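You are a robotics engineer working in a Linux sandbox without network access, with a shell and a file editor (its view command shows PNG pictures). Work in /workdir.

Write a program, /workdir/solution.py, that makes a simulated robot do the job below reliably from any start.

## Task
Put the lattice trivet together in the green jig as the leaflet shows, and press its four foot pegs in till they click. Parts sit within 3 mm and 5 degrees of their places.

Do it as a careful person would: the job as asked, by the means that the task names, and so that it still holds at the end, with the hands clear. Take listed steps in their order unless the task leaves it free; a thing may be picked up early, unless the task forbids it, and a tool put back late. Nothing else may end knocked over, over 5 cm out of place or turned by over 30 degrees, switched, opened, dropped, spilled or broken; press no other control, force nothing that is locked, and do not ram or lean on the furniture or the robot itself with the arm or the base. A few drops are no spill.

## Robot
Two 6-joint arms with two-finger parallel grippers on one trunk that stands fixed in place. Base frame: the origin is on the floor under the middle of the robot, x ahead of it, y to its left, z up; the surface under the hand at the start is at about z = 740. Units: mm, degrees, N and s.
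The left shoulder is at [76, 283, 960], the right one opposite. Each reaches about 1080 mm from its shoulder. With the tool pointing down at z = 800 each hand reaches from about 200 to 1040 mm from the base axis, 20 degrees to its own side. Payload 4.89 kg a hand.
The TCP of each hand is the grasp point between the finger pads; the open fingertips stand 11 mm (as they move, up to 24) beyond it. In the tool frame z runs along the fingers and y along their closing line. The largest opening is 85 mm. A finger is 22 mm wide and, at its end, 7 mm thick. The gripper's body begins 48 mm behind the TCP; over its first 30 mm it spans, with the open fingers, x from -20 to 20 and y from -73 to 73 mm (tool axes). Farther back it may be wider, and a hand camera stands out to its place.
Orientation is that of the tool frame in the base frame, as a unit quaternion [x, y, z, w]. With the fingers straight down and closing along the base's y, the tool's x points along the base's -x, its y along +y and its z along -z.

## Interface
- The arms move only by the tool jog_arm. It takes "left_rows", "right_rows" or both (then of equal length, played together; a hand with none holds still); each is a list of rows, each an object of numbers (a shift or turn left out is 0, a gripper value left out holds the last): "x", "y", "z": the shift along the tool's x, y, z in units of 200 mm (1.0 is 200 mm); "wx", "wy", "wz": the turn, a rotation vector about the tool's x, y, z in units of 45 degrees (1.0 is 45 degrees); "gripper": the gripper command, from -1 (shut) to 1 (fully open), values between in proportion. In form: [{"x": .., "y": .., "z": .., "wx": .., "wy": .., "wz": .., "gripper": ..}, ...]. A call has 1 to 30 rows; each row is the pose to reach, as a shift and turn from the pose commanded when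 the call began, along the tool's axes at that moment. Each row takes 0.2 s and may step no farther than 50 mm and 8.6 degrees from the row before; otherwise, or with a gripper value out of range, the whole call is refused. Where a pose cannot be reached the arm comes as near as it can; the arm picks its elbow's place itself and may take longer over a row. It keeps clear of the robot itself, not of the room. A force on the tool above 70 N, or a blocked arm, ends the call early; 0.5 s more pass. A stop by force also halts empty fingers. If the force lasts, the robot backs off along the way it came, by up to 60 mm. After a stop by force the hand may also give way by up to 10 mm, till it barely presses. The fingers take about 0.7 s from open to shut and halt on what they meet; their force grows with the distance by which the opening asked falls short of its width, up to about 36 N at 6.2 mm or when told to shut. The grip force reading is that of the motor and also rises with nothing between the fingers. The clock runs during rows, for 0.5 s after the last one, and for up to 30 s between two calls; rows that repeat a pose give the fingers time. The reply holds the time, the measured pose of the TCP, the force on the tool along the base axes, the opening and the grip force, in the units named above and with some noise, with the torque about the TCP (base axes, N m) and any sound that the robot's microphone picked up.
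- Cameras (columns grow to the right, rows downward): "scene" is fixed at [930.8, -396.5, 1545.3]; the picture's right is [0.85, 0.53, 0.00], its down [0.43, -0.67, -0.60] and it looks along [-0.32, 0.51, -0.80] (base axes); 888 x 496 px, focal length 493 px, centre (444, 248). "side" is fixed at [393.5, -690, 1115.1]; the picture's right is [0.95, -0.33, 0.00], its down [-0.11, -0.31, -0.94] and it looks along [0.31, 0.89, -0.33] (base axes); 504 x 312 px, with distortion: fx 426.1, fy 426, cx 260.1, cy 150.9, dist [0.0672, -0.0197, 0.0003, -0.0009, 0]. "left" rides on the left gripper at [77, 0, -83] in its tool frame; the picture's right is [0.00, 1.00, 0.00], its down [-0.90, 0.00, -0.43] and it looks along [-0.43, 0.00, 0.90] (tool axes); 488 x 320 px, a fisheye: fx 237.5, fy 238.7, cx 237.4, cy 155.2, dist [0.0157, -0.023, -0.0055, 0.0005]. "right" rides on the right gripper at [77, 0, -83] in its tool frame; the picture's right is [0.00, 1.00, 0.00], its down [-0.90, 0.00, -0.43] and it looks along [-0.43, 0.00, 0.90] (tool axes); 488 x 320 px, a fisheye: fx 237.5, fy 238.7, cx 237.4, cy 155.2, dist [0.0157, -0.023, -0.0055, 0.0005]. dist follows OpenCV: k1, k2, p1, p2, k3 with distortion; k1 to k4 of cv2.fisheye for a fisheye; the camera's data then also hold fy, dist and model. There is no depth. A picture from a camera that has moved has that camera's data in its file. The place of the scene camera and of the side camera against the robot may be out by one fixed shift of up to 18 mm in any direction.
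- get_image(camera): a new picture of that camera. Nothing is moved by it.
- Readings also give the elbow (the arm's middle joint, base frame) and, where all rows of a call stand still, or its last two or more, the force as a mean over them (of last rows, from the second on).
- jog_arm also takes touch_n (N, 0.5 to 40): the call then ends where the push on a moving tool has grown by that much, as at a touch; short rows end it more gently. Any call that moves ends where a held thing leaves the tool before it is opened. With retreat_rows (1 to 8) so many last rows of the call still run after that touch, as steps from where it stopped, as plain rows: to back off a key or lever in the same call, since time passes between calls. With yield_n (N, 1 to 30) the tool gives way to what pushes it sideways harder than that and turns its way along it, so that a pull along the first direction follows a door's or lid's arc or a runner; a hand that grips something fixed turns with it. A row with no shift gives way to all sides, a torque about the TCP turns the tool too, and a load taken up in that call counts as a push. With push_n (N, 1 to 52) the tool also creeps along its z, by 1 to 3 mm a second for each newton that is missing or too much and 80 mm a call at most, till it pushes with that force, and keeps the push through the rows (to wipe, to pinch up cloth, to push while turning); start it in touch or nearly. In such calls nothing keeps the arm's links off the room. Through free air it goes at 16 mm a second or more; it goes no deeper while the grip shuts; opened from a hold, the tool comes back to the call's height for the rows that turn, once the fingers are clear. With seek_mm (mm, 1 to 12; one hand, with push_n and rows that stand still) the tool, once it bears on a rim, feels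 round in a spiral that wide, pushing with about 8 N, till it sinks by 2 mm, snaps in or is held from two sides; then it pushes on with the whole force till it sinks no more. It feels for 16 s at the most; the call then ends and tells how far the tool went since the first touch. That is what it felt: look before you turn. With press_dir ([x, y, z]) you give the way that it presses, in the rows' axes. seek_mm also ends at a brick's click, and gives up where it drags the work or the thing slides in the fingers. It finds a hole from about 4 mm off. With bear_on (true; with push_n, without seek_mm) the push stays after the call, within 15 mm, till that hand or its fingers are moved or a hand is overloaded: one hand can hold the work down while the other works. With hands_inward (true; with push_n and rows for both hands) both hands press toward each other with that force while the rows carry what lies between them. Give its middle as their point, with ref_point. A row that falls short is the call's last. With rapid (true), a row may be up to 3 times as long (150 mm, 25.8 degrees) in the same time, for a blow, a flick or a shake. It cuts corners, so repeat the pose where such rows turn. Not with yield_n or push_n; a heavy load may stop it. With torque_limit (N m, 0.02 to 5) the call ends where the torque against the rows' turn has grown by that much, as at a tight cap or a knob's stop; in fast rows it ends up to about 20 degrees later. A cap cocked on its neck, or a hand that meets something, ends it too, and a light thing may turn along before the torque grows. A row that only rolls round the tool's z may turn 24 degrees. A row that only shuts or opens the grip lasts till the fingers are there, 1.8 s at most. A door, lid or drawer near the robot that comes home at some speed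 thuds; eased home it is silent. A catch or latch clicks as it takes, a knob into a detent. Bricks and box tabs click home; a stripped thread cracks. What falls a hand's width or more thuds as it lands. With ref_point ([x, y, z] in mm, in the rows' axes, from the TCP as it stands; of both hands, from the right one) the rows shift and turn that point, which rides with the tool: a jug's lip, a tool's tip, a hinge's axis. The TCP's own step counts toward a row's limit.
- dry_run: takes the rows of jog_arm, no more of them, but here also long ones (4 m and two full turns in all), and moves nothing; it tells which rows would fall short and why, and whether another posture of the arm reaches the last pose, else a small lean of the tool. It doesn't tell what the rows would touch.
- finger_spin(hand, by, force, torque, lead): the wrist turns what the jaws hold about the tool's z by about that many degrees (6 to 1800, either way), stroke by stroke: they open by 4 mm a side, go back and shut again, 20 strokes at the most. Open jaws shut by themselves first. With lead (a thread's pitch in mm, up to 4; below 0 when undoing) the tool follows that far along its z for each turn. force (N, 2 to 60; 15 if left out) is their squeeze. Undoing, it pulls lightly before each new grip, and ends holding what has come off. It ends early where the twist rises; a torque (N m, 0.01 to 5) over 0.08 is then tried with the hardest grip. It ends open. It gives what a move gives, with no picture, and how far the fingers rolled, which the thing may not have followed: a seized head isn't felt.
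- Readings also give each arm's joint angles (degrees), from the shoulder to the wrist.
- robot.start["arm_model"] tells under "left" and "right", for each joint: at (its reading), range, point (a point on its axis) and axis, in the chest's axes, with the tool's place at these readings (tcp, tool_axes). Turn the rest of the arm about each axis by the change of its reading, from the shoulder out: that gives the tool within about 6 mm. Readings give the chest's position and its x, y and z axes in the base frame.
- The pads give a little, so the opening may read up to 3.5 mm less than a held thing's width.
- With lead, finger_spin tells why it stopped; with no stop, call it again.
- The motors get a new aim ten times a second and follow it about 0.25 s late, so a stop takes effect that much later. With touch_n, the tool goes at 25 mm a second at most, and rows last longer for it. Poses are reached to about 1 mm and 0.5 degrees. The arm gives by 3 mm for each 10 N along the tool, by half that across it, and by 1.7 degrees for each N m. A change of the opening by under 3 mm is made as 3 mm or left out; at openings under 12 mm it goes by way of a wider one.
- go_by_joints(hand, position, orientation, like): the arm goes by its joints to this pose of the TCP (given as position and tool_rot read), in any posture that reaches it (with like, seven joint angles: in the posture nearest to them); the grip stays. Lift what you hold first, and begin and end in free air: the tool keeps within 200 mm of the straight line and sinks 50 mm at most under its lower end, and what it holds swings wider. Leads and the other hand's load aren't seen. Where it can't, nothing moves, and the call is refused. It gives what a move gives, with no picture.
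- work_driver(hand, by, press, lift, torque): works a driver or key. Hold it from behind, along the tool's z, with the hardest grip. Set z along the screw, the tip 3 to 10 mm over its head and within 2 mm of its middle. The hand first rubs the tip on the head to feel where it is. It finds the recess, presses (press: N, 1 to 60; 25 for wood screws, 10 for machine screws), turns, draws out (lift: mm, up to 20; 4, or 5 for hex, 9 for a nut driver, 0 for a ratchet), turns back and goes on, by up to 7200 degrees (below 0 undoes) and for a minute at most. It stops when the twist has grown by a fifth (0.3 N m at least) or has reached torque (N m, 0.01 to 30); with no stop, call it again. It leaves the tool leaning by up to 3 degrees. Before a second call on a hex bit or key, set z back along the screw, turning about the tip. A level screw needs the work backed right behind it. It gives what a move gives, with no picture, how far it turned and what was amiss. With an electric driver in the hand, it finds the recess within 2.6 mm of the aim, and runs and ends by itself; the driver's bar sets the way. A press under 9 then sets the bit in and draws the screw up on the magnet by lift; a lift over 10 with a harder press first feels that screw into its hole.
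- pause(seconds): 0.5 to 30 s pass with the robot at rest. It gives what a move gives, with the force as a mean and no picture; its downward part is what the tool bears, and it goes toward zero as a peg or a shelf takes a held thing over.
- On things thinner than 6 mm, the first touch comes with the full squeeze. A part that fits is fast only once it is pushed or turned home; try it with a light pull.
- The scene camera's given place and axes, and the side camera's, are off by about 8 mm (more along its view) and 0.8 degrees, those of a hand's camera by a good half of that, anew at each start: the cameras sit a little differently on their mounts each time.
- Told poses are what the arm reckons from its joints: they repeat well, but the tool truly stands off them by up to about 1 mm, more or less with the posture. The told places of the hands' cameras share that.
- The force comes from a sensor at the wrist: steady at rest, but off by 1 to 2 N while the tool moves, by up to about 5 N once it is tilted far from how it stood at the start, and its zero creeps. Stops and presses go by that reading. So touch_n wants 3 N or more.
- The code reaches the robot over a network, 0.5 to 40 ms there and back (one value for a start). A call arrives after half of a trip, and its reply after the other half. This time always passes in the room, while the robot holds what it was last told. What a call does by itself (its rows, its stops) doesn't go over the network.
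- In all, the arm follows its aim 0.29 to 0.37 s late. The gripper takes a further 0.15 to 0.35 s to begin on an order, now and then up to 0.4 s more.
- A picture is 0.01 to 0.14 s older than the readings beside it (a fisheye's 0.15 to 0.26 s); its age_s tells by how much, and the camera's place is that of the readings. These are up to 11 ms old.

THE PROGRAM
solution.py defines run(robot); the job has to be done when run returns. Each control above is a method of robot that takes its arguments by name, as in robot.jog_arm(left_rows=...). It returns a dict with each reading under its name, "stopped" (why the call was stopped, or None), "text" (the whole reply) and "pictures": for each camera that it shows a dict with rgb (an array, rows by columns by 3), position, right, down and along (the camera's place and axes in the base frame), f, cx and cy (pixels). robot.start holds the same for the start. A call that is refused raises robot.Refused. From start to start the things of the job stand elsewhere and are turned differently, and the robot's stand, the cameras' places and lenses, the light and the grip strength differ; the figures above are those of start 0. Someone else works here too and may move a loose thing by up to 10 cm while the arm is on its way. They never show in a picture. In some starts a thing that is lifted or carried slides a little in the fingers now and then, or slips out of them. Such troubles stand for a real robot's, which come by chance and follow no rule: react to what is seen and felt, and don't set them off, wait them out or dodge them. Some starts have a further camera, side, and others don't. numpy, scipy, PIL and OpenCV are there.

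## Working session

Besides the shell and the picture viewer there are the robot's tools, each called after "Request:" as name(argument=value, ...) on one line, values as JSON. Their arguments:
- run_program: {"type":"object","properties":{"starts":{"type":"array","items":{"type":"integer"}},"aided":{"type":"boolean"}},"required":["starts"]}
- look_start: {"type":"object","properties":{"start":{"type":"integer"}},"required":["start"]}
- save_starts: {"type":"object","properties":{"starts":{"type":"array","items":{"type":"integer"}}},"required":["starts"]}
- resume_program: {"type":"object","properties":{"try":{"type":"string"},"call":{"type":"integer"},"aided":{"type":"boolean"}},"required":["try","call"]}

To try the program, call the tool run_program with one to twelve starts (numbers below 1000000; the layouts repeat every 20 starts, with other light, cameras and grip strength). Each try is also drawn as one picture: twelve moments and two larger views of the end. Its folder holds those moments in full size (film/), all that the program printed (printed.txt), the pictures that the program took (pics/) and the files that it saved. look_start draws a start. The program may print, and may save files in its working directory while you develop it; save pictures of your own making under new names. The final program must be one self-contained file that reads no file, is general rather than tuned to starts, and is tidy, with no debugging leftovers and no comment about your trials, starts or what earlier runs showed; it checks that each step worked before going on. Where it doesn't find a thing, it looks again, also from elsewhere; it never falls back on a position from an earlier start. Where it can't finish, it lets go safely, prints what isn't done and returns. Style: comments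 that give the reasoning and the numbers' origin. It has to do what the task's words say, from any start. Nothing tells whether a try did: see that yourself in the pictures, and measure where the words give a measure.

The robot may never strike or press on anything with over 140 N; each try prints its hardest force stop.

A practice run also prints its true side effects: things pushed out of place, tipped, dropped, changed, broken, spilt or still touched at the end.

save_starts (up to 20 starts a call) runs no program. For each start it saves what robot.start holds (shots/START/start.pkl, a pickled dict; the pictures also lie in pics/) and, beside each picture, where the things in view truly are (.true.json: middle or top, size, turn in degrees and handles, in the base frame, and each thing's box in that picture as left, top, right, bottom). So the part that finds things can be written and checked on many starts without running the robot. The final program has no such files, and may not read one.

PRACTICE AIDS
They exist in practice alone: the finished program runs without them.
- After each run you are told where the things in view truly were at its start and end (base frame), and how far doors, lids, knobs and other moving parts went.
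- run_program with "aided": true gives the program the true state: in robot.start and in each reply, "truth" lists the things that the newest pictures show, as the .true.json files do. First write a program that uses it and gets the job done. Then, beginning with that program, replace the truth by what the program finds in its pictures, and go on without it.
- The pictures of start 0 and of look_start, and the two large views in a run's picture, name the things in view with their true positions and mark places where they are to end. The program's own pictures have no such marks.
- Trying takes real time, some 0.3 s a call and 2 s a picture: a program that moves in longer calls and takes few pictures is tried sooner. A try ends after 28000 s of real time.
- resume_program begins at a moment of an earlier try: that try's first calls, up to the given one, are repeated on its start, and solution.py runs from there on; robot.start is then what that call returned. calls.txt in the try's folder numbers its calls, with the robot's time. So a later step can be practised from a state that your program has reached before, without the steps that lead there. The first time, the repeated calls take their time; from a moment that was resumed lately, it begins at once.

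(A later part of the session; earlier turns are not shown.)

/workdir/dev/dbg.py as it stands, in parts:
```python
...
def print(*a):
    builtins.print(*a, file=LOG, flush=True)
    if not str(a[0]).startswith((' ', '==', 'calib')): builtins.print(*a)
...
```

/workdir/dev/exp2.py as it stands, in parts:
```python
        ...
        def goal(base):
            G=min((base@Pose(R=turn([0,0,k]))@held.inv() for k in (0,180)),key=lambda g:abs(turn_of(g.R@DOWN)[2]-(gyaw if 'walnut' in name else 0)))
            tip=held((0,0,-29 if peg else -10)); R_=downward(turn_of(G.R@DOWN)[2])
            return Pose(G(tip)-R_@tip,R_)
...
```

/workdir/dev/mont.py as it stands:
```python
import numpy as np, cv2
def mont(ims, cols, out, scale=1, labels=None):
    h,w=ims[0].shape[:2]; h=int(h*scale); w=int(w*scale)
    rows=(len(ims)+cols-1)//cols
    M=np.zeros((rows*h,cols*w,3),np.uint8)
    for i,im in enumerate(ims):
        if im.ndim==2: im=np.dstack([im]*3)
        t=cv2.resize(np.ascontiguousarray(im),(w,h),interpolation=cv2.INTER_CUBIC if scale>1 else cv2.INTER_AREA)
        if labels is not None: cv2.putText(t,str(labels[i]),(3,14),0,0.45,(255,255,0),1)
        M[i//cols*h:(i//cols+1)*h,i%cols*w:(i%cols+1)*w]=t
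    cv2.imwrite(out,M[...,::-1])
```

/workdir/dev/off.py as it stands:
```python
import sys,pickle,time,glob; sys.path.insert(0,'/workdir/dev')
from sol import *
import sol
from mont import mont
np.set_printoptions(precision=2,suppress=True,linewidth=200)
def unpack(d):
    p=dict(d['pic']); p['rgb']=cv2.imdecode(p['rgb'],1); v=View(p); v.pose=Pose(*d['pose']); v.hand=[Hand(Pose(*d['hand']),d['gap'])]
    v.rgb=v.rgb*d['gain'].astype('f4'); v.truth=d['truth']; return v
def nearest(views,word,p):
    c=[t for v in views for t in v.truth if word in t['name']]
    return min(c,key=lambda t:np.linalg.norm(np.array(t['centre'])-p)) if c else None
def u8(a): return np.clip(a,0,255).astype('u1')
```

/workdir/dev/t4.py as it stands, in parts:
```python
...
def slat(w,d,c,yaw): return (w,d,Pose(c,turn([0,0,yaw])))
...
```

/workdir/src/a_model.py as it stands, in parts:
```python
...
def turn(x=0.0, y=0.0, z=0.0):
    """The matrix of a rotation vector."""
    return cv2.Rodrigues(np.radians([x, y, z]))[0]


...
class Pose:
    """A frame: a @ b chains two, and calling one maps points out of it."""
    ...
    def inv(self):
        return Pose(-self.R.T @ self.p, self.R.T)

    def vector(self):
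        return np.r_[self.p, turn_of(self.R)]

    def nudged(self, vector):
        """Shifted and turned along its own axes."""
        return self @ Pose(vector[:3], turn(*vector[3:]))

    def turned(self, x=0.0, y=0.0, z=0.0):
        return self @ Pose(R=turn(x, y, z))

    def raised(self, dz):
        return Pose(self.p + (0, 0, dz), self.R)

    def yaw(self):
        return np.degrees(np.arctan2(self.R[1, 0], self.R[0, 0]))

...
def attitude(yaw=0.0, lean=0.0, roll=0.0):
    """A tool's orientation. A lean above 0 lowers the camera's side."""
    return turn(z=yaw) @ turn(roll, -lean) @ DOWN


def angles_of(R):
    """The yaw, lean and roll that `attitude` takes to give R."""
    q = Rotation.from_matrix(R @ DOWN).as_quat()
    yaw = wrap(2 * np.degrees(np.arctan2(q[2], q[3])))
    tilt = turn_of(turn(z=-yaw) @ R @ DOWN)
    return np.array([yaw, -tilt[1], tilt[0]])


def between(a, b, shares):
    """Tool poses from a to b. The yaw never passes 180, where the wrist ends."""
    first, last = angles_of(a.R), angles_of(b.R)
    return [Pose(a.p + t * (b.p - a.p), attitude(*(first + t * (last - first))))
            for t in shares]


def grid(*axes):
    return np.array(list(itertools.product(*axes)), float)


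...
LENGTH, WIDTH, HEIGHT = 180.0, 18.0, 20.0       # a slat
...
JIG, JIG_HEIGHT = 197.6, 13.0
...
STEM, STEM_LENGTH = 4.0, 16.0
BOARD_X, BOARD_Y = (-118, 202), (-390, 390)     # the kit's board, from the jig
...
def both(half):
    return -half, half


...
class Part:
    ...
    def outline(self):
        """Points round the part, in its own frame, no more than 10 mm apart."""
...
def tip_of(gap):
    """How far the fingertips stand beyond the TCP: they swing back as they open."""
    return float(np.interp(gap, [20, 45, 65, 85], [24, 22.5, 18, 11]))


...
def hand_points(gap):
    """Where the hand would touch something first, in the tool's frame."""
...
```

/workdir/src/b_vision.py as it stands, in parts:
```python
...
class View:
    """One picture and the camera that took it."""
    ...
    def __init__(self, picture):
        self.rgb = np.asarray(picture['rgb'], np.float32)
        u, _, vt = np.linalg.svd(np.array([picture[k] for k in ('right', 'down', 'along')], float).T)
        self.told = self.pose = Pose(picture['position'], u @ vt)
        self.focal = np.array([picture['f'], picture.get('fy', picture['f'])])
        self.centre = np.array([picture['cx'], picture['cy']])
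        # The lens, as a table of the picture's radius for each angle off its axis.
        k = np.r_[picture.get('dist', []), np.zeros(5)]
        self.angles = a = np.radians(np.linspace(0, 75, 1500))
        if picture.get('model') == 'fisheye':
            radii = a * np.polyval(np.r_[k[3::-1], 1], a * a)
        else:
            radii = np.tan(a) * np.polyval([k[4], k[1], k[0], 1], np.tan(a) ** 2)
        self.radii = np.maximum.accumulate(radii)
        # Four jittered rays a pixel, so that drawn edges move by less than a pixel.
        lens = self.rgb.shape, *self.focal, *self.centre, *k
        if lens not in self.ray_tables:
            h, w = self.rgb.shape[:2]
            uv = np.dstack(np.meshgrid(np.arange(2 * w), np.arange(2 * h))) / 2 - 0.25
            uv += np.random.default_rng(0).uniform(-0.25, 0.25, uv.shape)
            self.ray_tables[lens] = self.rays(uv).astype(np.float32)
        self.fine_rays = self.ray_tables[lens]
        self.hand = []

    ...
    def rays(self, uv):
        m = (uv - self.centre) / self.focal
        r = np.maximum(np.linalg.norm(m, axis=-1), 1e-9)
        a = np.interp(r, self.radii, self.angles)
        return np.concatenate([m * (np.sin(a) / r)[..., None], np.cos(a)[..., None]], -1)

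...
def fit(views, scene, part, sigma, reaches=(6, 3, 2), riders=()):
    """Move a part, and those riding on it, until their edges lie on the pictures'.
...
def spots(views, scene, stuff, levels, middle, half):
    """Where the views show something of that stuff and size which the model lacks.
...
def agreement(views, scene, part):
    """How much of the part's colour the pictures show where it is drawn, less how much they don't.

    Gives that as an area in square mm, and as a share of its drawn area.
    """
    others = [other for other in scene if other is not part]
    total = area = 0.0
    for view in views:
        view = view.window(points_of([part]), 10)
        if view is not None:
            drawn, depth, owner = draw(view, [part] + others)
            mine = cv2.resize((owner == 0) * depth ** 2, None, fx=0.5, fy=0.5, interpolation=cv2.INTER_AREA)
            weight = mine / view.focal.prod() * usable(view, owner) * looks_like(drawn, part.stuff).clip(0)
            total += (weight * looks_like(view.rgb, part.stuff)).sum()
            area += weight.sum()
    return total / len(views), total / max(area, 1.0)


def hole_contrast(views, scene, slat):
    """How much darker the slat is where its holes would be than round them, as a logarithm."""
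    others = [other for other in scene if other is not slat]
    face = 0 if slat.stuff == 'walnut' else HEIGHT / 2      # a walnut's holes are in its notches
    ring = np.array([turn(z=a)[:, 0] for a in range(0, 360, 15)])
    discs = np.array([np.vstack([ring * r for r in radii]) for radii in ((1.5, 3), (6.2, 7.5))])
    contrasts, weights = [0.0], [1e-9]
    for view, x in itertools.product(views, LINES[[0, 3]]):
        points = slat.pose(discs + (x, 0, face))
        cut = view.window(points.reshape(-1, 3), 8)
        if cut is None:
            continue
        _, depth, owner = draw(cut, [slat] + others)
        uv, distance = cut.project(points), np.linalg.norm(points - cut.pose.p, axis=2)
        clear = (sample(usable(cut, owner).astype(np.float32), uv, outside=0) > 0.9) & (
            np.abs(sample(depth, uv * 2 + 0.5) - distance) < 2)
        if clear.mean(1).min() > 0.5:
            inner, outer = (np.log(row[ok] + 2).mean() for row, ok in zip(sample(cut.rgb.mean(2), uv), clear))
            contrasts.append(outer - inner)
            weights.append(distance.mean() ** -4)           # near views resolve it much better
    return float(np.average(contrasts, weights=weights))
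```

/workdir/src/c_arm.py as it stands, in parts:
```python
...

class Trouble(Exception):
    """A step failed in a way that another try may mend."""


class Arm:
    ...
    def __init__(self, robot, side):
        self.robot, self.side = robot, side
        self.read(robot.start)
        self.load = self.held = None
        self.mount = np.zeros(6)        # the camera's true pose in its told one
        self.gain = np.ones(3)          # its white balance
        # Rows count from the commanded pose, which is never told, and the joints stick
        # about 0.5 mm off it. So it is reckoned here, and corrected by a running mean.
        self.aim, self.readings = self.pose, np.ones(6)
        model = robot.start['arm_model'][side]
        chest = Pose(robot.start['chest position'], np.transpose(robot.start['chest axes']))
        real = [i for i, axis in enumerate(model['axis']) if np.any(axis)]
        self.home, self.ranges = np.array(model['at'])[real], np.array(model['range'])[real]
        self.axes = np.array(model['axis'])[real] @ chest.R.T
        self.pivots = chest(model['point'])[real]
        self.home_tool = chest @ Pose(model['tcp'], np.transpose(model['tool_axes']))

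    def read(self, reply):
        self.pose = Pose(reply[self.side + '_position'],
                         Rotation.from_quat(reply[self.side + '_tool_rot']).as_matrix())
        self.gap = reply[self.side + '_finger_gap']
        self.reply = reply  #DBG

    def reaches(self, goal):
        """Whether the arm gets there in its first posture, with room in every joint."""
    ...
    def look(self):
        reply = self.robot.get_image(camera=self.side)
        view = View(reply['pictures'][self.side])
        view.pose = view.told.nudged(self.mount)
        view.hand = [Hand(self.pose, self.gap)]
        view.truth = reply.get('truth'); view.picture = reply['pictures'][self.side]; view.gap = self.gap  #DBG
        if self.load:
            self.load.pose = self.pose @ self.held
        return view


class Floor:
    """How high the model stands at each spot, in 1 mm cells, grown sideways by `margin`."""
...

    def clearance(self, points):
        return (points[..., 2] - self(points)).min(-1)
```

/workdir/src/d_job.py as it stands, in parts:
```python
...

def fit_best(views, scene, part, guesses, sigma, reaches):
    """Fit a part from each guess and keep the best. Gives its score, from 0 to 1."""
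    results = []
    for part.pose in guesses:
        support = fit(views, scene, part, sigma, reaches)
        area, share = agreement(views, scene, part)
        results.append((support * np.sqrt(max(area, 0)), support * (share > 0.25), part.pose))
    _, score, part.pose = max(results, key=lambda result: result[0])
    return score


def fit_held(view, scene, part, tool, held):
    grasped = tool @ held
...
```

```bash
cd /workdir; grep -v '\[view' runs/009_start21/log.txt | cut -c1-200; tail -12 runs/009_start22/log.txt| cut -c1-200
```

```text
calib left [  4.    0.3  -3.6   0.5   0.1  -0.1 653.8  19.2 772.4  -0.1] 5 rms 0.09
    identify walnut 0.94 @[105. 245.  -3.] tilt 0 err [ 1.  -0.8  0.2] tt 0
    identify walnut 1.00 @[-64. 245.  -4.] tilt 1 err [ 0.8 -1.  -0.5] tt 0
    identify walnut 0.76 @[ 49. 245.  -3.] tilt 2 err [ 0.8 -0.7  0.1] tt 0
    identify walnut 0.81 @[ -8. 245.  -3.] tilt 2 err [ 0.7 -0.7  0.1] tt 0
    identify peg 0.87 @[156.  24.   1.] tilt 6 err [ 1.4 -1.6 -0.4] tt 0
    identify peg 0.78 @[156.  75.   1.] tilt 10 err [ 2.4 -0.9 -1. ] tt 0
calib right [  0.9   5.4  -4.7   0.    0.3   0.6 653.3  18.2 772.3  -0.3] 5 rms 0.14
    identify maple 0.69 @[  -4. -246.   -5.] tilt 6 err [ 1.7 -2.4 -1.5] tt 0
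    identify maple 0.80 @[ 105. -245.   -3.] tilt 2 err [-0.9 -2.   0.7] tt 0
    identify maple 1.00 @[ -62. -245.   -4.] tilt 3 err [ 0.5 -2.  -0.3] tt 0
    identify maple 0.87 @[  49. -245.   -3.] tilt 2 err [-0.6 -1.9  0.6] tt 0
    identify peg 0.85 @[156. -23.   0.] tilt 4 err [ 1.4 -1.  -1.4] tt 0
    identify peg 0.85 @[156. -74.   1.] tilt 4 err [ 0.8 -1.7 -0.7] tt 0
== drilled walnut slat [-69.   0.] time 72.9
    pick left [-87.8  -0.    0.1] [ 0.  0. 22.] moved [-0.2  0.6 -0.1  0.1  0.   0. ] 0.66 0.25 hole 0.26 @[ -7. 246.  -3.] tilt 0 err [ 1.4 -0.5  0.3] tt 0
    grip 18.1 [ 0.5  0.  21.8]
      jig [ 0.3  0.8  0.1 -0.   0.1  0.2] 0.96
      free [-1.  -0.5 -0.5 -0.1  0.1 -0.1] 0.61
      load [-1.  -0.5 -0.  -0.   0.  -0.1] 0.59 @[-69.  -1.  20.] tilt 0 err [ 0.6 -1.2  0.4] tt 0
      jig [ 0.2  0.2  0.2  0.  -0.2 -0. ] 0.96
      free [ 2.   1.3 -0.5 -0.  -0.6  0.1] 0.63
      load [ 1.8  1.3 -0.   0.   0.   0. ] 0.58 @[-68.  -2.  14.] tilt 0 err [ 0.6 -1.4 -0.1] tt 1
    touch 0 -0.7 -0.7 of 2.0 [ 0.  -0.1] 
      jig [ 0.1  0.1  0.3 -0.  -0.1  0. ] 0.96
    after [ 0.2 -0.3 -0.4 -0.1 -0.   0.1] 0.69 @[-69.   0.   5.] tilt 0 err [ 1.3 -0.4  0.4] tt 0
    press -0.5 
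    press -0.3 
== drilled walnut slat [69.  0.] time 138.3
    pick left [87.6 -0.  -0. ] [ 0.  0. 22.] moved [-0.4  0.2 -0.2 -0.   0.  -0.1] 0.73 0.77 hole 0.12 @[ 48. 245.  -4.] tilt 0 err [ 0.7 -1.1  0.1] tt 0
    grip 18.1 [ 0.3  0.  22.4]
      jig [-0.1  0.   0.  -0.  -0.1 -0. ] 0.96
      free [ 0.5  0.1 -0.1 -0.1 -0.5  0.5] 0.58
      load [ 0.4  0.2  0.  -0.  -0.   0.5] 0.55 @[69.  0. 21.] tilt 0 err [ 0.3 -0.7  0.2] tt 0
      jig [-0.  -0.1  0.1 -0.1 -0.1 -0. ] 0.97
      free [-0.1 -0.  -0.  -0.1 -0.5 -0.1] 0.59
      load [-0.2 -0.1  0.  -0.1  0.  -0.1] 0.55 @[70.  0. 14.] tilt 0 err [ 0.4 -0.7  0.2] tt 0
    touch 0 2.2 -0.6 of 2.0 [-0.2  0.3] 
      jig [ 0.2  0.1  0.1 -0.  -0.1 -0.1] 0.97
    after [ 0.2  0.2 -0.4 -0.2  0.3 -0.2] 0.68 @[69.  0.  5.] tilt 0 err [ 0.8 -0.8  0.5] tt 0
    press -0.4 
    press -0.3 
== plain walnut slat [-23.   0.] time 178.8
    pick left [-89.4  -0.    0. ] [ 0.  0. 22.] moved [-0.4  0.1 -0.2  0.   0.   0. ] 0.80 0.43 hole -0.09 @[-64. 245.  -3.] tilt 0 err [ 0.9 -0.6  0.2] tt 0
    grip 18.1 [ 0.6  0.  21.9]
      jig [ 0.1 -0.1 -0.2 -0.   0.1  0.1] 0.89
      free [-0.9 -0.3 -0.3  0.   0.1 -0.1] 0.64
      load [-1.  -0.4 -0.   0.  -0.  -0.1] 0.66 @[-23.  -1.  20.] tilt 0 err [ 0.1 -0.7  0.4] tt 0
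      jig [ 0.  -0.2 -0.   0.   0.1 -0. ] 0.90
      free [-0.2  0.1 -0.2  0.  -0.1  0. ] 0.64
      load [-0.3  0.1 -0.   0.   0.   0. ] 0.68 @[-23.  -1.  14.] tilt 0 err [ 0.1 -0.6  0.1] tt 0
    touch 0 -0.4 -0.4 of 2.0 [ 0.1 -0.2] 
      jig [-0.1 -0.2 -0.   0.   0.  -0. ] 0.91
    after [-0.5  0.2 -0.3 -0.2 -0.2 -0.1] 0.69 @[-23.  -1.   5.] tilt 0 err [ 0.9 -0.7  0.4] tt 0
    press -0.2 
    press -0.3 
== plain walnut slat [23.  0.] time 230.7
    pick left [89.1  0.  -0. ] [ 0.  0. 22.] moved [ 0.3  0.1 -0.1  0.   0.  -0.1] 0.75 0.94 hole -0.06 @[104. 245.  -3.] tilt 0 err [ 1.  -1.1  0.3] tt 0
    grip 18.1 [-0.1  0.  21.3]
      jig [-0.1  0.1  0.   0.  -0.2 -0. ] 0.83
      free [-0.4  0.2 -0.2 -0.  -0.2  0.1] 0.61
      load [-0.5  0.2 -0.  -0.  -0.   0.1] 0.60 @[23.  0. 20.] tilt 0 err [ 0.2 -0.8  0.2] tt 0
      jig [ 0.   0.2 -0.2  0.  -0.2 -0. ] 0.83
      free [ 0.2 -0.1 -0.4 -0.  -0.2 -0. ] 0.63
      load [ 0.2 -0.  -0.   0.  -0.  -0.1] 0.59 @[23. -1. 14.] tilt 0 err [ 0.5 -0.6 -0.1] tt 0
    touch 0 -0.2 -0.3 of 2.0 [0.1 0.2] 
      jig [ 0.3 -0.4 -0.1  0.  -0.2  0. ] 0.88
    after [ 0.  -0.1 -0.2 -1.9  0.3 -0. ] 0.69 @[23.  0.  5.] tilt 2 err [ 0.4 -1.4  0.5] tt 0
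    press -0.2 
    press -0.4 
== plain maple slat [ 0. 23.] time 272.1
    pick right [-89.6   0.1   0. ] [ 0.  0. 22.] moved [-0.5 -1.3 -0.   0.  -0.1 -0.4] 1.00 0.56 hole -0.00 @[  -7. -246.   -3.] tilt 0 err [ 0.3 -2.   0.3] tt 0
    grip 18.1 [-0.1  0.  21.8]
      jig [-0.2 -0.6  0.2 -0.  -0.1 -0.2] 0.76
      free [ 0.5 -1.   0.6  0.  -0.9 -0.1] 1.00
      load [ 0.7 -1.1 -0.   0.  -0.  -0.2] 1.00 @[ 1. 23. 35.] tilt 0 err [ 2.  -1.4 -0.1] tt 0
      mates [0.3 0.1] [ 0.1 -0.4] [0. 0.] [0.  0.3]
      jig [-0.2 -0.2 -0.1 -0.  -0.1  0. ] 0.83
      free [-1.2 -0.1  0.5  0.  -1.   0. ] 1.00
      load [-1.1 -0.1 -0.   0.  -0.   0. ] 1.00 @[-1. 23. 30.] tilt 0 err [ 1.1 -1.7 -0.8] tt 0
      mates [0.4 0.2] [ 0.2 -0.4] [ 0. -0.] [-0.1  0.3]
    touch 0 -0.3 -0.5 of 2.0 [ 0.2 -0.2] 
      jig [-0.7 -0.   0.  -0.  -0.   0. ] 0.77
    after [ 0.1 -0.2  0.8  0.2 -1.3  0. ] 1.00 @[ 0. 23.  6.] tilt 1 err [ 0.4 -2.3  1.4] tt 0
    press -0.7 
    press -0.6 
== plain maple slat [  0. -23.] time 324.1
    pick right [88.9 -0.   0. ] [ 0.  0. 22.] moved [-0.5  1.5  0.  -0.  -0.  -0.1] 1.00 0.32 hole 0.00 @[ 107. -244.   -3.] tilt 0 err [ 0.6 -1.5  0.3] tt 0
    grip 18.1 [-0.3 -0.  22.3]
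      jig [ 0.3 -0.3  0.   0.1 -0.   0. ] 0.81
      free [ 0.   1.6  0.7 -0.1  1.3 -0.2] 1.00
      load [ 0.4  1.6 -0.  -0.   0.  -0.2] 0.99 @[ -1. -24.  35.] tilt 0 err [-1.3 -2.3 -0.4] tt 0
      mates [ 0.2 -0. ] [ 0.2 -0.1] [0. 0.] [-0.   0.1]
      jig [ 0.   0.4  0.1  0.1 -0.1  0.1] 0.81
      free [-1.4 -0.7  0.2  0.   0.9  0. ] 1.00
      load [-1.4 -0.7 -0.  -0.  -0.   0.1] 1.00 @[  1. -23.  29.] tilt 0 err [ 0.8 -1.9 -0.2] tt 0
      mates [ 0.2 -0.1] [ 0.2 -0. ] [0. 0.] [-0.   0.1]
the plain maple slat has slid in the fingers; trying again
gave up todo
      load [-0.2  0.2 -0.  -0.  -0.  -0. ] 0.61 @[69.  0. 14.] tilt 0 err [-2.5 -0.1 -1.7] tt 0
    touch 0 2.3 -0.1 of 2.0 [ 0.1 -0.4] 
        [view 24]
      jig [ 0.3 -0.1  0.3  0.2  0.  -0.1] 0.94
    after [-0.1 -0.2 -0.3 -1.8  0.4  0.1] 0.66 @[69. -0.  5.] tilt 2 err [-2.   0.2 -0.4] tt 0
    press 0.0 
    press -0.2 
== plain walnut slat [-23.   0.] time 169.8
        [view 25]
    pick left [-89.7   0.    0. ] [ 0.  0. 22.] moved [-0.1  0.4 -0.1  0.  -0.  -0.2] 0.01 -1.00 hole -0.01 @[-63. 245.  -4.] tilt 0 err [-67.5  29.   -0.7] tt 0
the plain walnut slat is not where it was; trying again
gave up todo
```

```bash
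cd /workdir; cat > dev/t10.py <<'EOF'
from off import *
R=pickle.load(open('/workdir/runs/009_start21/views.pkl','rb'))
for i,r in enumerate(R):
    v=unpack(r['view']); c=(v.hand[0].pose.inv()@v.told).vector()
    if i>10: print(i,r['side'],r['load'],c,r['view']['pic'].get('age_s'))
EOF
cd dev; python3 t10.py; grep -n -B1 -A3 get_image ../runs/009_start21/calls.txt | sed -n 60,80p | cut -c1-300; sed -n 1,60p arm.py | grep -n -A8 'def look'; grep -n -A8 'def look' arm.py
```

```text
11 right None [ 75.85  -0.57 -83.9  -20.03 -20.03  88.4 ] 0.226
12 right None [ 76.69  -1.05 -83.75 -20.   -20.05  88.25] 0.253
13 right None [ 76.82  -0.89 -83.53 -20.01 -20.07  88.38] 0.241
14 right None [ 77.14  -0.91 -83.66 -19.91 -20.1   88.4 ] 0.234
15 right None [ 77.03  -0.81 -83.66 -19.89 -20.08  88.39] 0.243
16 right None [ 77.    -0.8  -83.8  -19.97 -19.98  88.38] 0.242
17 left None [ 76.03   0.85 -83.1  -20.05 -19.95  88.48] 0.184
18 left 3 [ 77.5   -0.52 -82.7  -19.86 -20.05  88.39] 0.178
19 left 3 [ 76.2    0.67 -82.8  -20.1  -20.    88.4 ] 0.182
20 left None [ 76.23   0.67 -82.93 -20.04 -19.99  88.34] 0.158
21 left None [ 77.61  -0.87 -82.51 -20.06 -19.95  88.38] 0.168
22 left 2 [ 77.39  -0.67 -82.95 -19.87 -19.98  88.29] 0.154
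23 left 2 [ 77.59  -0.53 -83.05 -19.83 -20.01  88.3 ] 0.183
24 left None [ 77.27  -0.79 -83.26 -19.85 -19.87  88.37] 0.163
25 left None [ 76.23   0.62 -82.83 -20.08 -19.93  88.42] 0.171
26 left 1 [ 77.32  -0.56 -82.74 -19.94 -20.08  88.37] 0.165
27 left 1 [ 77.5   -0.83 -83.1  -20.   -19.91  88.39] 0.162
28 left None [ 77.62  -0.72 -82.89 -19.92 -19.95  88.34] 0.168
29 left None [ 77.49  -0.87 -83.1  -19.95 -20.01  88.39] 0.156
30 left 0 [ 77.38  -0.62 -83.01 -19.94 -19.99  88.36] 0.157
31 left 0 [ 77.58  -0.52 -82.81 -19.94 -20.    88.37] 0.183
32 left None [ 77.78  -0.92 -83.01 -19.91 -19.95  88.35] 0.164
33 right None [ 75.97  -0.01 -83.62 -20.04 -20.05  88.31] 0.233
34 right 6 [ 76.73  -0.72 -83.76 -19.95 -20.11  88.3 ] 0.228
35 right 6 [ 77.03  -0.82 -83.66 -19.94 -20.1   88.28] 0.232
36 right None [ 77.1   -0.99 -83.67 -20.07 -20.1   88.3 ] 0.247
37 right None [ 77.53  -0.12 -83.69 -19.91 -19.93  88.36] 0.255
38 right 7 [ 77.03  -1.17 -83.6  -19.95 -20.16  88.33] 0.224
39 right 7 [ 76.93  -0.74 -83.69 -20.04 -20.08  88.32] 0.238
68-68 146.0 s jog_arm
69-69 147.4 s jog_arm
--
71-71 152.4 s jog_arm
72:72 152.5 s get_image
73-73 154.4 s jog_arm
74:74 154.4 s get_image
75-75 155.8 s jog_arm
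76-76 157.7 s jog_arm
77-77 158.9 s jog_arm
--
80-80 163.0 s jog_arm
81:81 163.1 s get_image
82-82 165.6 s jog_arm
83-83 168.3 s jog_arm
84-84 169.5 s jog_arm
--
91-91 186.9 s jog_arm
92:92 187.0 s get_image
93-93 188.3 s jog_arm
94-94 190.2 s jog_arm
42:    def look(self):
43-        r = self.robot.get_image(camera=self.side)
44-        view = View(r['pictures'][self.side]); view.truth = r.get('truth')
45-        view.pose = view.told.nudged(self.mount)
46-        view.hand = Part(hand_solids(self.gap), self.pose)
47-        return view
48-
49-def calibrate(arm, jig):
50-    seen = []
42:    def look(self):
43-        r = self.robot.get_image(camera=self.side)
44-        view = View(r['pictures'][self.side]); view.truth = r.get('truth')
45-        view.pose = view.told.nudged(self.mount)
46-        view.hand = Part(hand_solids(self.gap), self.pose)
47-        return view
48-
49-def calibrate(arm, jig):
50-    seen = []
```

```bash
cd /workdir; python3 - <<'EOF'
import re
s=open('src/c_arm.py').read()
s=s.replace('''        self.mount = np.zeros(6)        # the camera's true pose in its told one
''','''        self.camera = self.pose.inv() @ View(robot.start['pictures'][side]).pose
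''')
s=s.replace('''        view.pose = view.told.nudged(self.mount)
''','''        view.pose = self.pose @ self.camera
''')
s=s.replace("view.gap = self.gap  #DBG","view.gap = self.gap; view.keys = list(reply)  #DBG")
open('src/c_arm.py','w').write(s)
s=open('src/b_vision.py').read()
s=s.replace("self.told = self.pose = Pose","self.pose = Pose")
s=s.replace('''    """How much darker the slat is where its holes would be than round them, as a logarithm."""''','''    """How much darker the slat is where its holes would be than round them, as a logarithm.

    None where no view shows those spots.
    """''')
s=s.replace("contrasts, weights = [0.0], [1e-9]","contrasts, weights = [], []")
s=s.replace("    return float(np.average(contrasts, weights=weights))","    return float(np.average(contrasts, weights=weights)) if contrasts else None")
s=s.replace("Gives that as an area in square mm, and as a share of its drawn area.","Gives that and its drawn area, in square mm a view.")
s=s.replace("return total / len(views), total / max(area, 1.0)","return total / len(views), area / len(views)")
s+='''

def fit_best(views, scene, part, guesses, sigma, reaches):
    """Fit a part from each guess and keep the one that explains most. Gives its support."""
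    results = []
    for part.pose in guesses:
        support = fit(views, scene, part, sigma, reaches)
        shown, drawn = agreement(views, scene, part)
        results.append((support * np.sqrt(max(shown + drawn, 0)), support * (shown > 0), part.pose))
    _, support, part.pose = max(results, key=lambda result: result[0])
    return support
'''
open('src/b_vision.py','w').write(s)
EOF
cat > src/d_plan.py <<'EOF'


# ------------------------------------------------------------------ planning

OPEN = 36           # 9 mm of air on each side of a slat, and clear of its neighbours
RELEASED = 28       # enough to let go of a slat or a peg
CLEARANCE = 10      # under a carried part: enough if it sags, and only a short fall


def tilt_of(pose):
    return np.degrees(np.arccos(np.clip(pose.R[2, 2], -1, 1)))


def roll_of(pose):
    """How far a slat is rolled about its length; 0 is the way up that it is used."""
    return np.degrees(np.arctan2(pose.R[2, 1], pose.R[2, 2]))


def grasps(part):
    """Tool poses in the part's frame that would hold it, the best first.

    `depth` is how far the fingertips reach past the part's origin. Deep, central and
    square is best; leans are for what lies far away or askew.
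    """
    options = []
    if part.stuff != 'peg':
        roll = roll_of(part.pose)
        # Meet a rolled slat part of the way, from the side that will right it.
        face = 0 if abs(roll) < 65 else 90 * round(roll / 90)
        square = turn(x=np.clip(roll - face, -20, 20) - roll)
        for spin, lean, along, depth in itertools.product(
                (0, 180), (0, 10, -10, 20), (0, -12, 12, -24, 24, -46, 46, -58, 58), (2, 0, -2, -4)):
            frame = Pose((along, 0, 0), square @ attitude(spin, lean))
            options.append((abs(lean) / 5 + abs(along) / 4 - depth, frame, depth))
    elif tilt_of(part.pose) < 15:
        for spin, lean, depth in itertools.product(range(0, 360, 30), (0, 10, 20), (5, 3.5, 2, 0)):
            options.append((lean / 5 - depth, Pose(R=attitude(spin - part.pose.yaw(), lean)), depth))
    else:
        # A fallen peg is taken by the pads' corner, with the hand leaning half way to its axis.
        up = part.pose.R[2]
        for spin in np.degrees(np.arctan2(up[1], up[0])) + np.array([0, 180]):
            for lean, corner, depth in itertools.product(range(-180, 180, 10), (0, -6, 6), (5, 2, -1)):
                frame = Pose(R=attitude(spin, lean)) @ Pose((corner, 0, 0))
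                cost = min(abs(lean), 60) / 10 - frame.R[2, 0] * (part.pose.R @ frame.R)[2, 0]
                options.append((cost + abs(corner) / 6 - depth, frame, depth))
            if abs(up[2]) < 0.3:            # beside a wall, only its two ends are free
                for depth in (5, 2):
                    R = part.pose.R.T @ attitude(turn_of_axis(part.pose.R[:, 2]) + 90 + spin * 0)
                    options.append((20 - depth, Pose((0, 0, -STEM_LENGTH / 2), R), depth))
    ranked = []
    for cost, frame, depth in options:
        R = part.pose.R @ frame.R
        if R[2, 2] < -np.cos(np.radians(58)):       # any flatter and the hand's body touches
            ranked.append((cost + abs(angles_of(R)[0]) / 90, frame @ Pose((0, 0, depth - tip_of(0)))))
    return [grasp for _, grasp in sorted(ranked, key=lambda option: option[0])]
EOF
python3 - <<'EOF'
import sys; sys.path.insert(0,'/workdir/dev')
from off import *
s=pickle.load(open('/workdir/shots/0/start.pkl','rb'))
v=View(s['pictures']['scene'])
for uv in ((445,72),(600,125),(740,178),(390,130),(0,440),(720,400)):
    r=v.pose.R@v.rays(np.array(uv,float)); print(uv,v.pose.p+r*(740-v.pose.p[2])/r[2])
EOF
```

```text
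(445, 72) [277.25 644.39 740.  ]
(600, 125) [730.72 658.62 740.  ]
(740, 178) [1072.41  651.88  740.  ]
(390, 130) [293.7  359.97 740.  ]
(0, 440) [ 214.77 -578.02  740.  ]
(720, 400) [1162.08   95.87  740.  ]
```

```bash
cd /workdir; cp src/d_job.py dev/d_job_old.py; rm src/d_job.py
cat > src/d_plan.py <<'EOF'


# ------------------------------------------------------------------ planning

def tilt_of(pose):
    return np.degrees(np.arccos(np.clip(pose.R[2, 2], -1, 1)))


def roll_of(pose):
    """How far a slat is rolled about its length; 0 is the way up that it is used."""
    return np.degrees(np.arctan2(pose.R[2, 1], pose.R[2, 2]))


def slat_grasps(slat):
    roll = roll_of(slat.pose)
    # Meet a rolled slat part of the way, from the side that will right it.
    face = 0 if abs(roll) < 65 else 90 * round(roll / 90)
    square = turn(x=np.clip(roll - face, -20, 20) - roll)
    for spin, lean, along, depth in itertools.product(
            (0, 180), (0, 10, -10, 20), (0, -12, 12, -24, 24, -46, 46, -58, 58), (2, 0, -2, -4)):
        yield abs(lean) / 5 + abs(along) / 4, Pose((along, 0, 0), square @ attitude(spin, lean)), depth


def peg_grasps(peg):
    if tilt_of(peg.pose) < 15:
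        for spin, lean, depth in itertools.product(range(0, 360, 30), (0, 10, 20), (5, 3.5, 2, 0)):
            yield lean / 5, Pose(R=attitude(spin - peg.pose.yaw(), lean)), depth
        return
    # A fallen peg is taken by the pads' corner, with the hand leaning part way toward its axis.
    # Hand and peg then share the right angle between them, and neither meets the surface.
    up, axis = peg.pose.R[2], peg.pose.R[:, 2]
    for spin, lean, corner, depth in itertools.product(
            (0, 180), range(-180, 180, 10), (0, -6, 6), (5, 2, -1)):
        R = attitude(np.degrees(np.arctan2(up[1], up[0])) + spin, lean)
        camera_low = (peg.pose.R @ R)[2, 0] < 0
        yield abs(lean) / 10 + 3 * camera_low + abs(corner) / 6, Pose(R[:, 0] * corner, R), depth
    if abs(axis[2]) < 0.3:                  # lying along a wall, it has only its two ends free
        for spin, depth in itertools.product((90, -90), (4, 2)):
            R = peg.pose.R.T @ attitude(np.degrees(np.arctan2(axis[1], axis[0])) + spin)
            yield 20, Pose((0, 0, -STEM_LENGTH / 2), R), depth


def grasps(part):
    """Tool poses in the part's frame that would hold it, the best first.

    `depth` is how far the fingertips reach past the grasped point. Deep, central and
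    square is best; leans are for what lies far away or askew.
    """
    ranked = []
    for cost, frame, depth in (peg_grasps if part.stuff == 'peg' else slat_grasps)(part):
        R = part.pose.R @ frame.R
        if R[2, 2] < -np.cos(np.radians(58)):       # any flatter and the hand's body touches
            grasp = frame @ Pose((0, 0, depth - tip_of(0)))
            ranked.append((cost - depth + abs(angles_of(R)[0]) / 90, grasp))
    return [grasp for _, grasp in sorted(ranked, key=lambda option: option[0])]


def width_of(part, held):
    """How wide the part is between the jaws."""
    return round(np.ptp(part.outline() @ held.R[1]))


def in_jaws(part, held):
    """How a part that lay at `held` in the tool's frame sits once the jaws have squared it."""
    across, axis = np.eye(3)[1], held.R[:, 2]
    if part.stuff == 'peg' and abs(axis[1]) < 0.7:
        face = (across - axis * axis[1]) / np.sqrt(1 - axis[1] ** 2)
    else:
        face = max(np.r_[held.R.T, -held.R.T], key=lambda normal: normal[1])
    R = turn(*np.degrees(np.cross(face, across))) @ held.R
    spread = part.outline() @ R[1]
    return Pose((held.p[0], -(spread.max() + spread.min()) / 2, held.p[2]), R)


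def resting(part, toward):
    """Orientations in which to let a part go, the best first, each with the one that it falls into.

    Let go within 28 degrees of lying on a face, a slat falls onto that face: its
    section tips only at about 40. A peg is laid with its stem pointing `toward`.
    """
    if part.stuff == 'peg':
        for short, heading in itertools.product((0, 15, 35), toward + np.array([0, 30, -30, 60, -60])):
            for spin in range(0, 360, 10):
                yield tuple(turn(z=heading) @ turn(y=-tilt) @ turn(z=spin) for tilt in (90 + short, 90))
        return
    roll = roll_of(part.pose)
    face = 0 if abs(roll) < 135 else 90 * np.sign(roll)
    for short, heading in itertools.product((0, 14, 28), (90, -90, 0, 180)):
        yield tuple(turn(z=heading) @ turn(x=r) for r in (face + short * np.sign(roll), face))


class Planner:
    """Works out how to move one part through the model as it stands."""

    def __init__(self, jig, scene, part):
        self.jig, self.part = jig.pose, part
        others = [other for other in scene if other is not part]
        self.floor, self.wide_floor = Floor(jig, others), Floor(jig, others, margin=4)

    def free(self, arm, tool, lift):
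        return self.floor.allows(tool) and arm.reaches(tool) and arm.reaches(tool.raised(lift))

    def hand_clearance(self, tool, *gaps):
        return min(self.floor.clearance(tool(hand_points(gap))) for gap in gaps)

    def grasp(self, arms, place):
        """An arm, a grasp and an opening that bring the part to its place, or else to a better rest."""
        options = []
        for grasp in grasps(self.part):
            tool, width = self.part.pose @ grasp, width_of(self.part, grasp.inv())
            # 9 mm of air on each side if there is room for it, else 4.
            for cramped, opening in enumerate((width + 18, width + 8)):
                swept = [self.hand_clearance(tool.nudged((x, 0, 0, 0, 0, 0)), width, opening + 2) for x in both(1)]
                if min(swept) > 1.5:
                    options.append((cramped, grasp, opening))
                    break
        options.sort(key=lambda option: option[0])
        reached = []
        for (_, grasp, opening), arm in itertools.product(options, arms):
            held = in_jaws(self.part, grasp.inv())
            reached.append((arm, grasp, opening, held))
            if self.way_in(arm, held, place) and self.free(arm, self.part.pose @ grasp, 60):
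                return arm, grasp, opening
        for arm, grasp, opening, held in reached:
            if self.free(arm, self.part.pose @ grasp, 60) and self.rest(arm, held):
                return arm, grasp, opening
        return None

    def way_in(self, arm, held, place):
        """The tool pose that puts the part, so held, into its place. None if there is none.

        A slat fits either way round, a peg in any. A peg only has to be well started:
        the fingertips press it the rest of the way.
        """
        peg, now = self.part.stuff == 'peg', angles_of((self.part.pose @ held.inv()).R)[0]
        options = []
        for spin in range(0, 360, 30 if peg else 180):
            tool = self.jig @ place.turned(z=spin) @ held.inv()
            if tool.R[2, 2] < -0.5:
                short, yaw = -self.hand_clearance(tool, WIDTH, RELEASED), angles_of(tool.R)[0]
                if short < (STEM_LENGTH - 6 if peg else -1):
                    options.append((max(short, 0) + (abs(yaw) + 2 * abs(yaw - now)) / 90, tool))
        options.sort(key=lambda option: option[0])
        return next((tool for _, tool in options if self.free(arm, tool, 50)), None)

    def rest(self, arm, held):
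        """A tool pose that lays the part on a free spot of the board, better than it lay. Or None.

        A slat on its side needs the hand rolled by 60 degrees. There is room for that only
        with the grasped end over the board's edge, which the search then finds.
        """
        part, floor = self.part, self.wide_floor
        places = self.jig(grid(range(*BOARD_X, 8), range(*BOARD_Y, 8), [-JIG_HEIGHT]))
        places = places[np.abs(floor(places) - floor.board) < 1]
        # Near the arm's own side there is the most freedom to take it again.
        handy = part.pose.p if part.stuff != 'peg' else self.jig((0, np.sign(arm.pivots[0, 1]) * 200, 0))
        places = places[np.argsort(np.linalg.norm(places - handy, axis=1))]
        for R, flat in resting(part, -90 * np.sign(arm.pivots[0, 1])):
            R, flat = self.jig.R @ R, self.jig.R @ flat
            tool = Pose((0, 0, -(part.outline() @ R[2]).min()), R) @ held.inv()
            if tool.R[2, 2] > -0.4 or part.stuff == 'peg' and abs(tool.R[2, 1] - abs(held.R[1, 2]) * R[2, 2]) > 0.1:
                continue
            # Leave room for the fingers all round, and have the board bear its middle.
            ring = grid(*[(-18, 0, 18)] * 2, [0])
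            room = (part.outline()[::3] @ flat.T)[:, None] + ring * (2 if part.stuff == 'peg' else 1)
            spots = places[floor(places[:, None] + ring).min(1) > floor.board - 1]
            spots = spots[floor(spots[:, None] + room.reshape(-1, 3)).max(1) < floor.board + 1]
            hand = np.vstack([hand_points(gap) for gap in (WIDTH, width_of(part, held) + 18)])
            spots = spots[floor.clearance(spots[:, None] + tool(hand)) > 1]
            for spot in spots[::max(len(spots) // 8, 1)]:
                if self.free(arm, Pose(spot + tool.p, tool.R), 50):
                    return Pose(spot + tool.p, tool.R)
        return None

    def route(self, arm, goal):
        """Tool poses that carry the load to a goal, low over the model, so that a slip is a short fall.

        Of several curves, the one is taken that passes over the least. None if there is none.
        """
        points = np.vstack([arm.held(self.part.outline()), hand_points(WIDTH)])
        start, shares = arm.aim, np.linspace(0, 1, 61)
        turns = [pose.R for pose in between(start, goal, np.minimum(shares / 0.7, 1))]
        body = points @ np.transpose(turns, (0, 2, 1))
        routes = []
        for bend in grid(*[range(-160, 161, 80)] * 2):
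            line = np.zeros((len(shares), 3))
            line[:, :2] = start.p[:2] + shares[:, None] * (goal.p - start.p)[:2] + np.outer(2 * shares * (1 - shares), bend)
            line[:, 2] = CLEARANCE - self.wide_floor.clearance(body + line[:, None])
            fall = line[:, 2] + body[:, :, 2].min(1) - self.floor.board
            routes.append((np.linalg.norm(np.diff(line[:, :2], axis=0), axis=1) @ fall[1:].clip(CLEARANCE) ** 2, line))
        for _, line in sorted(routes, key=lambda route: route[0]):
            # Rise early and sink late, by 1 mm for each mm of the way.
            apart = np.linalg.norm(line[:, None, :2] - line[:, :2], axis=2)
            line[:, 2] = (line[:, 2] - (apart - 8).clip(0)).max(1)
            path = [Pose(p, R) for p, R in zip(line, turns)]
            if all(self.floor.allows(pose) and arm.reaches(pose) for pose in path[::10]):
                return path
        return None
EOF
python3 - <<'EOF'
s=open('/workdir/src/c_arm.py').read()
s=s.replace('''    def clearance(self, points):
        return (points[..., 2] - self(points)).min(-1)
''','''    def clearance(self, points):
        return (points[..., 2] - self(points)).min(-1)

    def allows(self, tool):
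        """Whether the wrist keeps from leaning out over the board's ends, where a wall may stand."""
        tip, wrist = np.abs(self.jig.inv()(tool([(0, 0, 0), (0, 0, -300)]))[:, 1])
        return wrist < max(tip, BOARD_Y[1]) + 30
''')
s=s.replace('''class Trouble(Exception):''','''RELEASED = 28       # an opening that lets go of a slat or a peg
CLEARANCE = 10      # under a carried part: enough if it sags, and only a short fall


class Trouble(Exception):''')
open('/workdir/src/c_arm.py','w').write(s)
EOF
```

```text
(no output)
```

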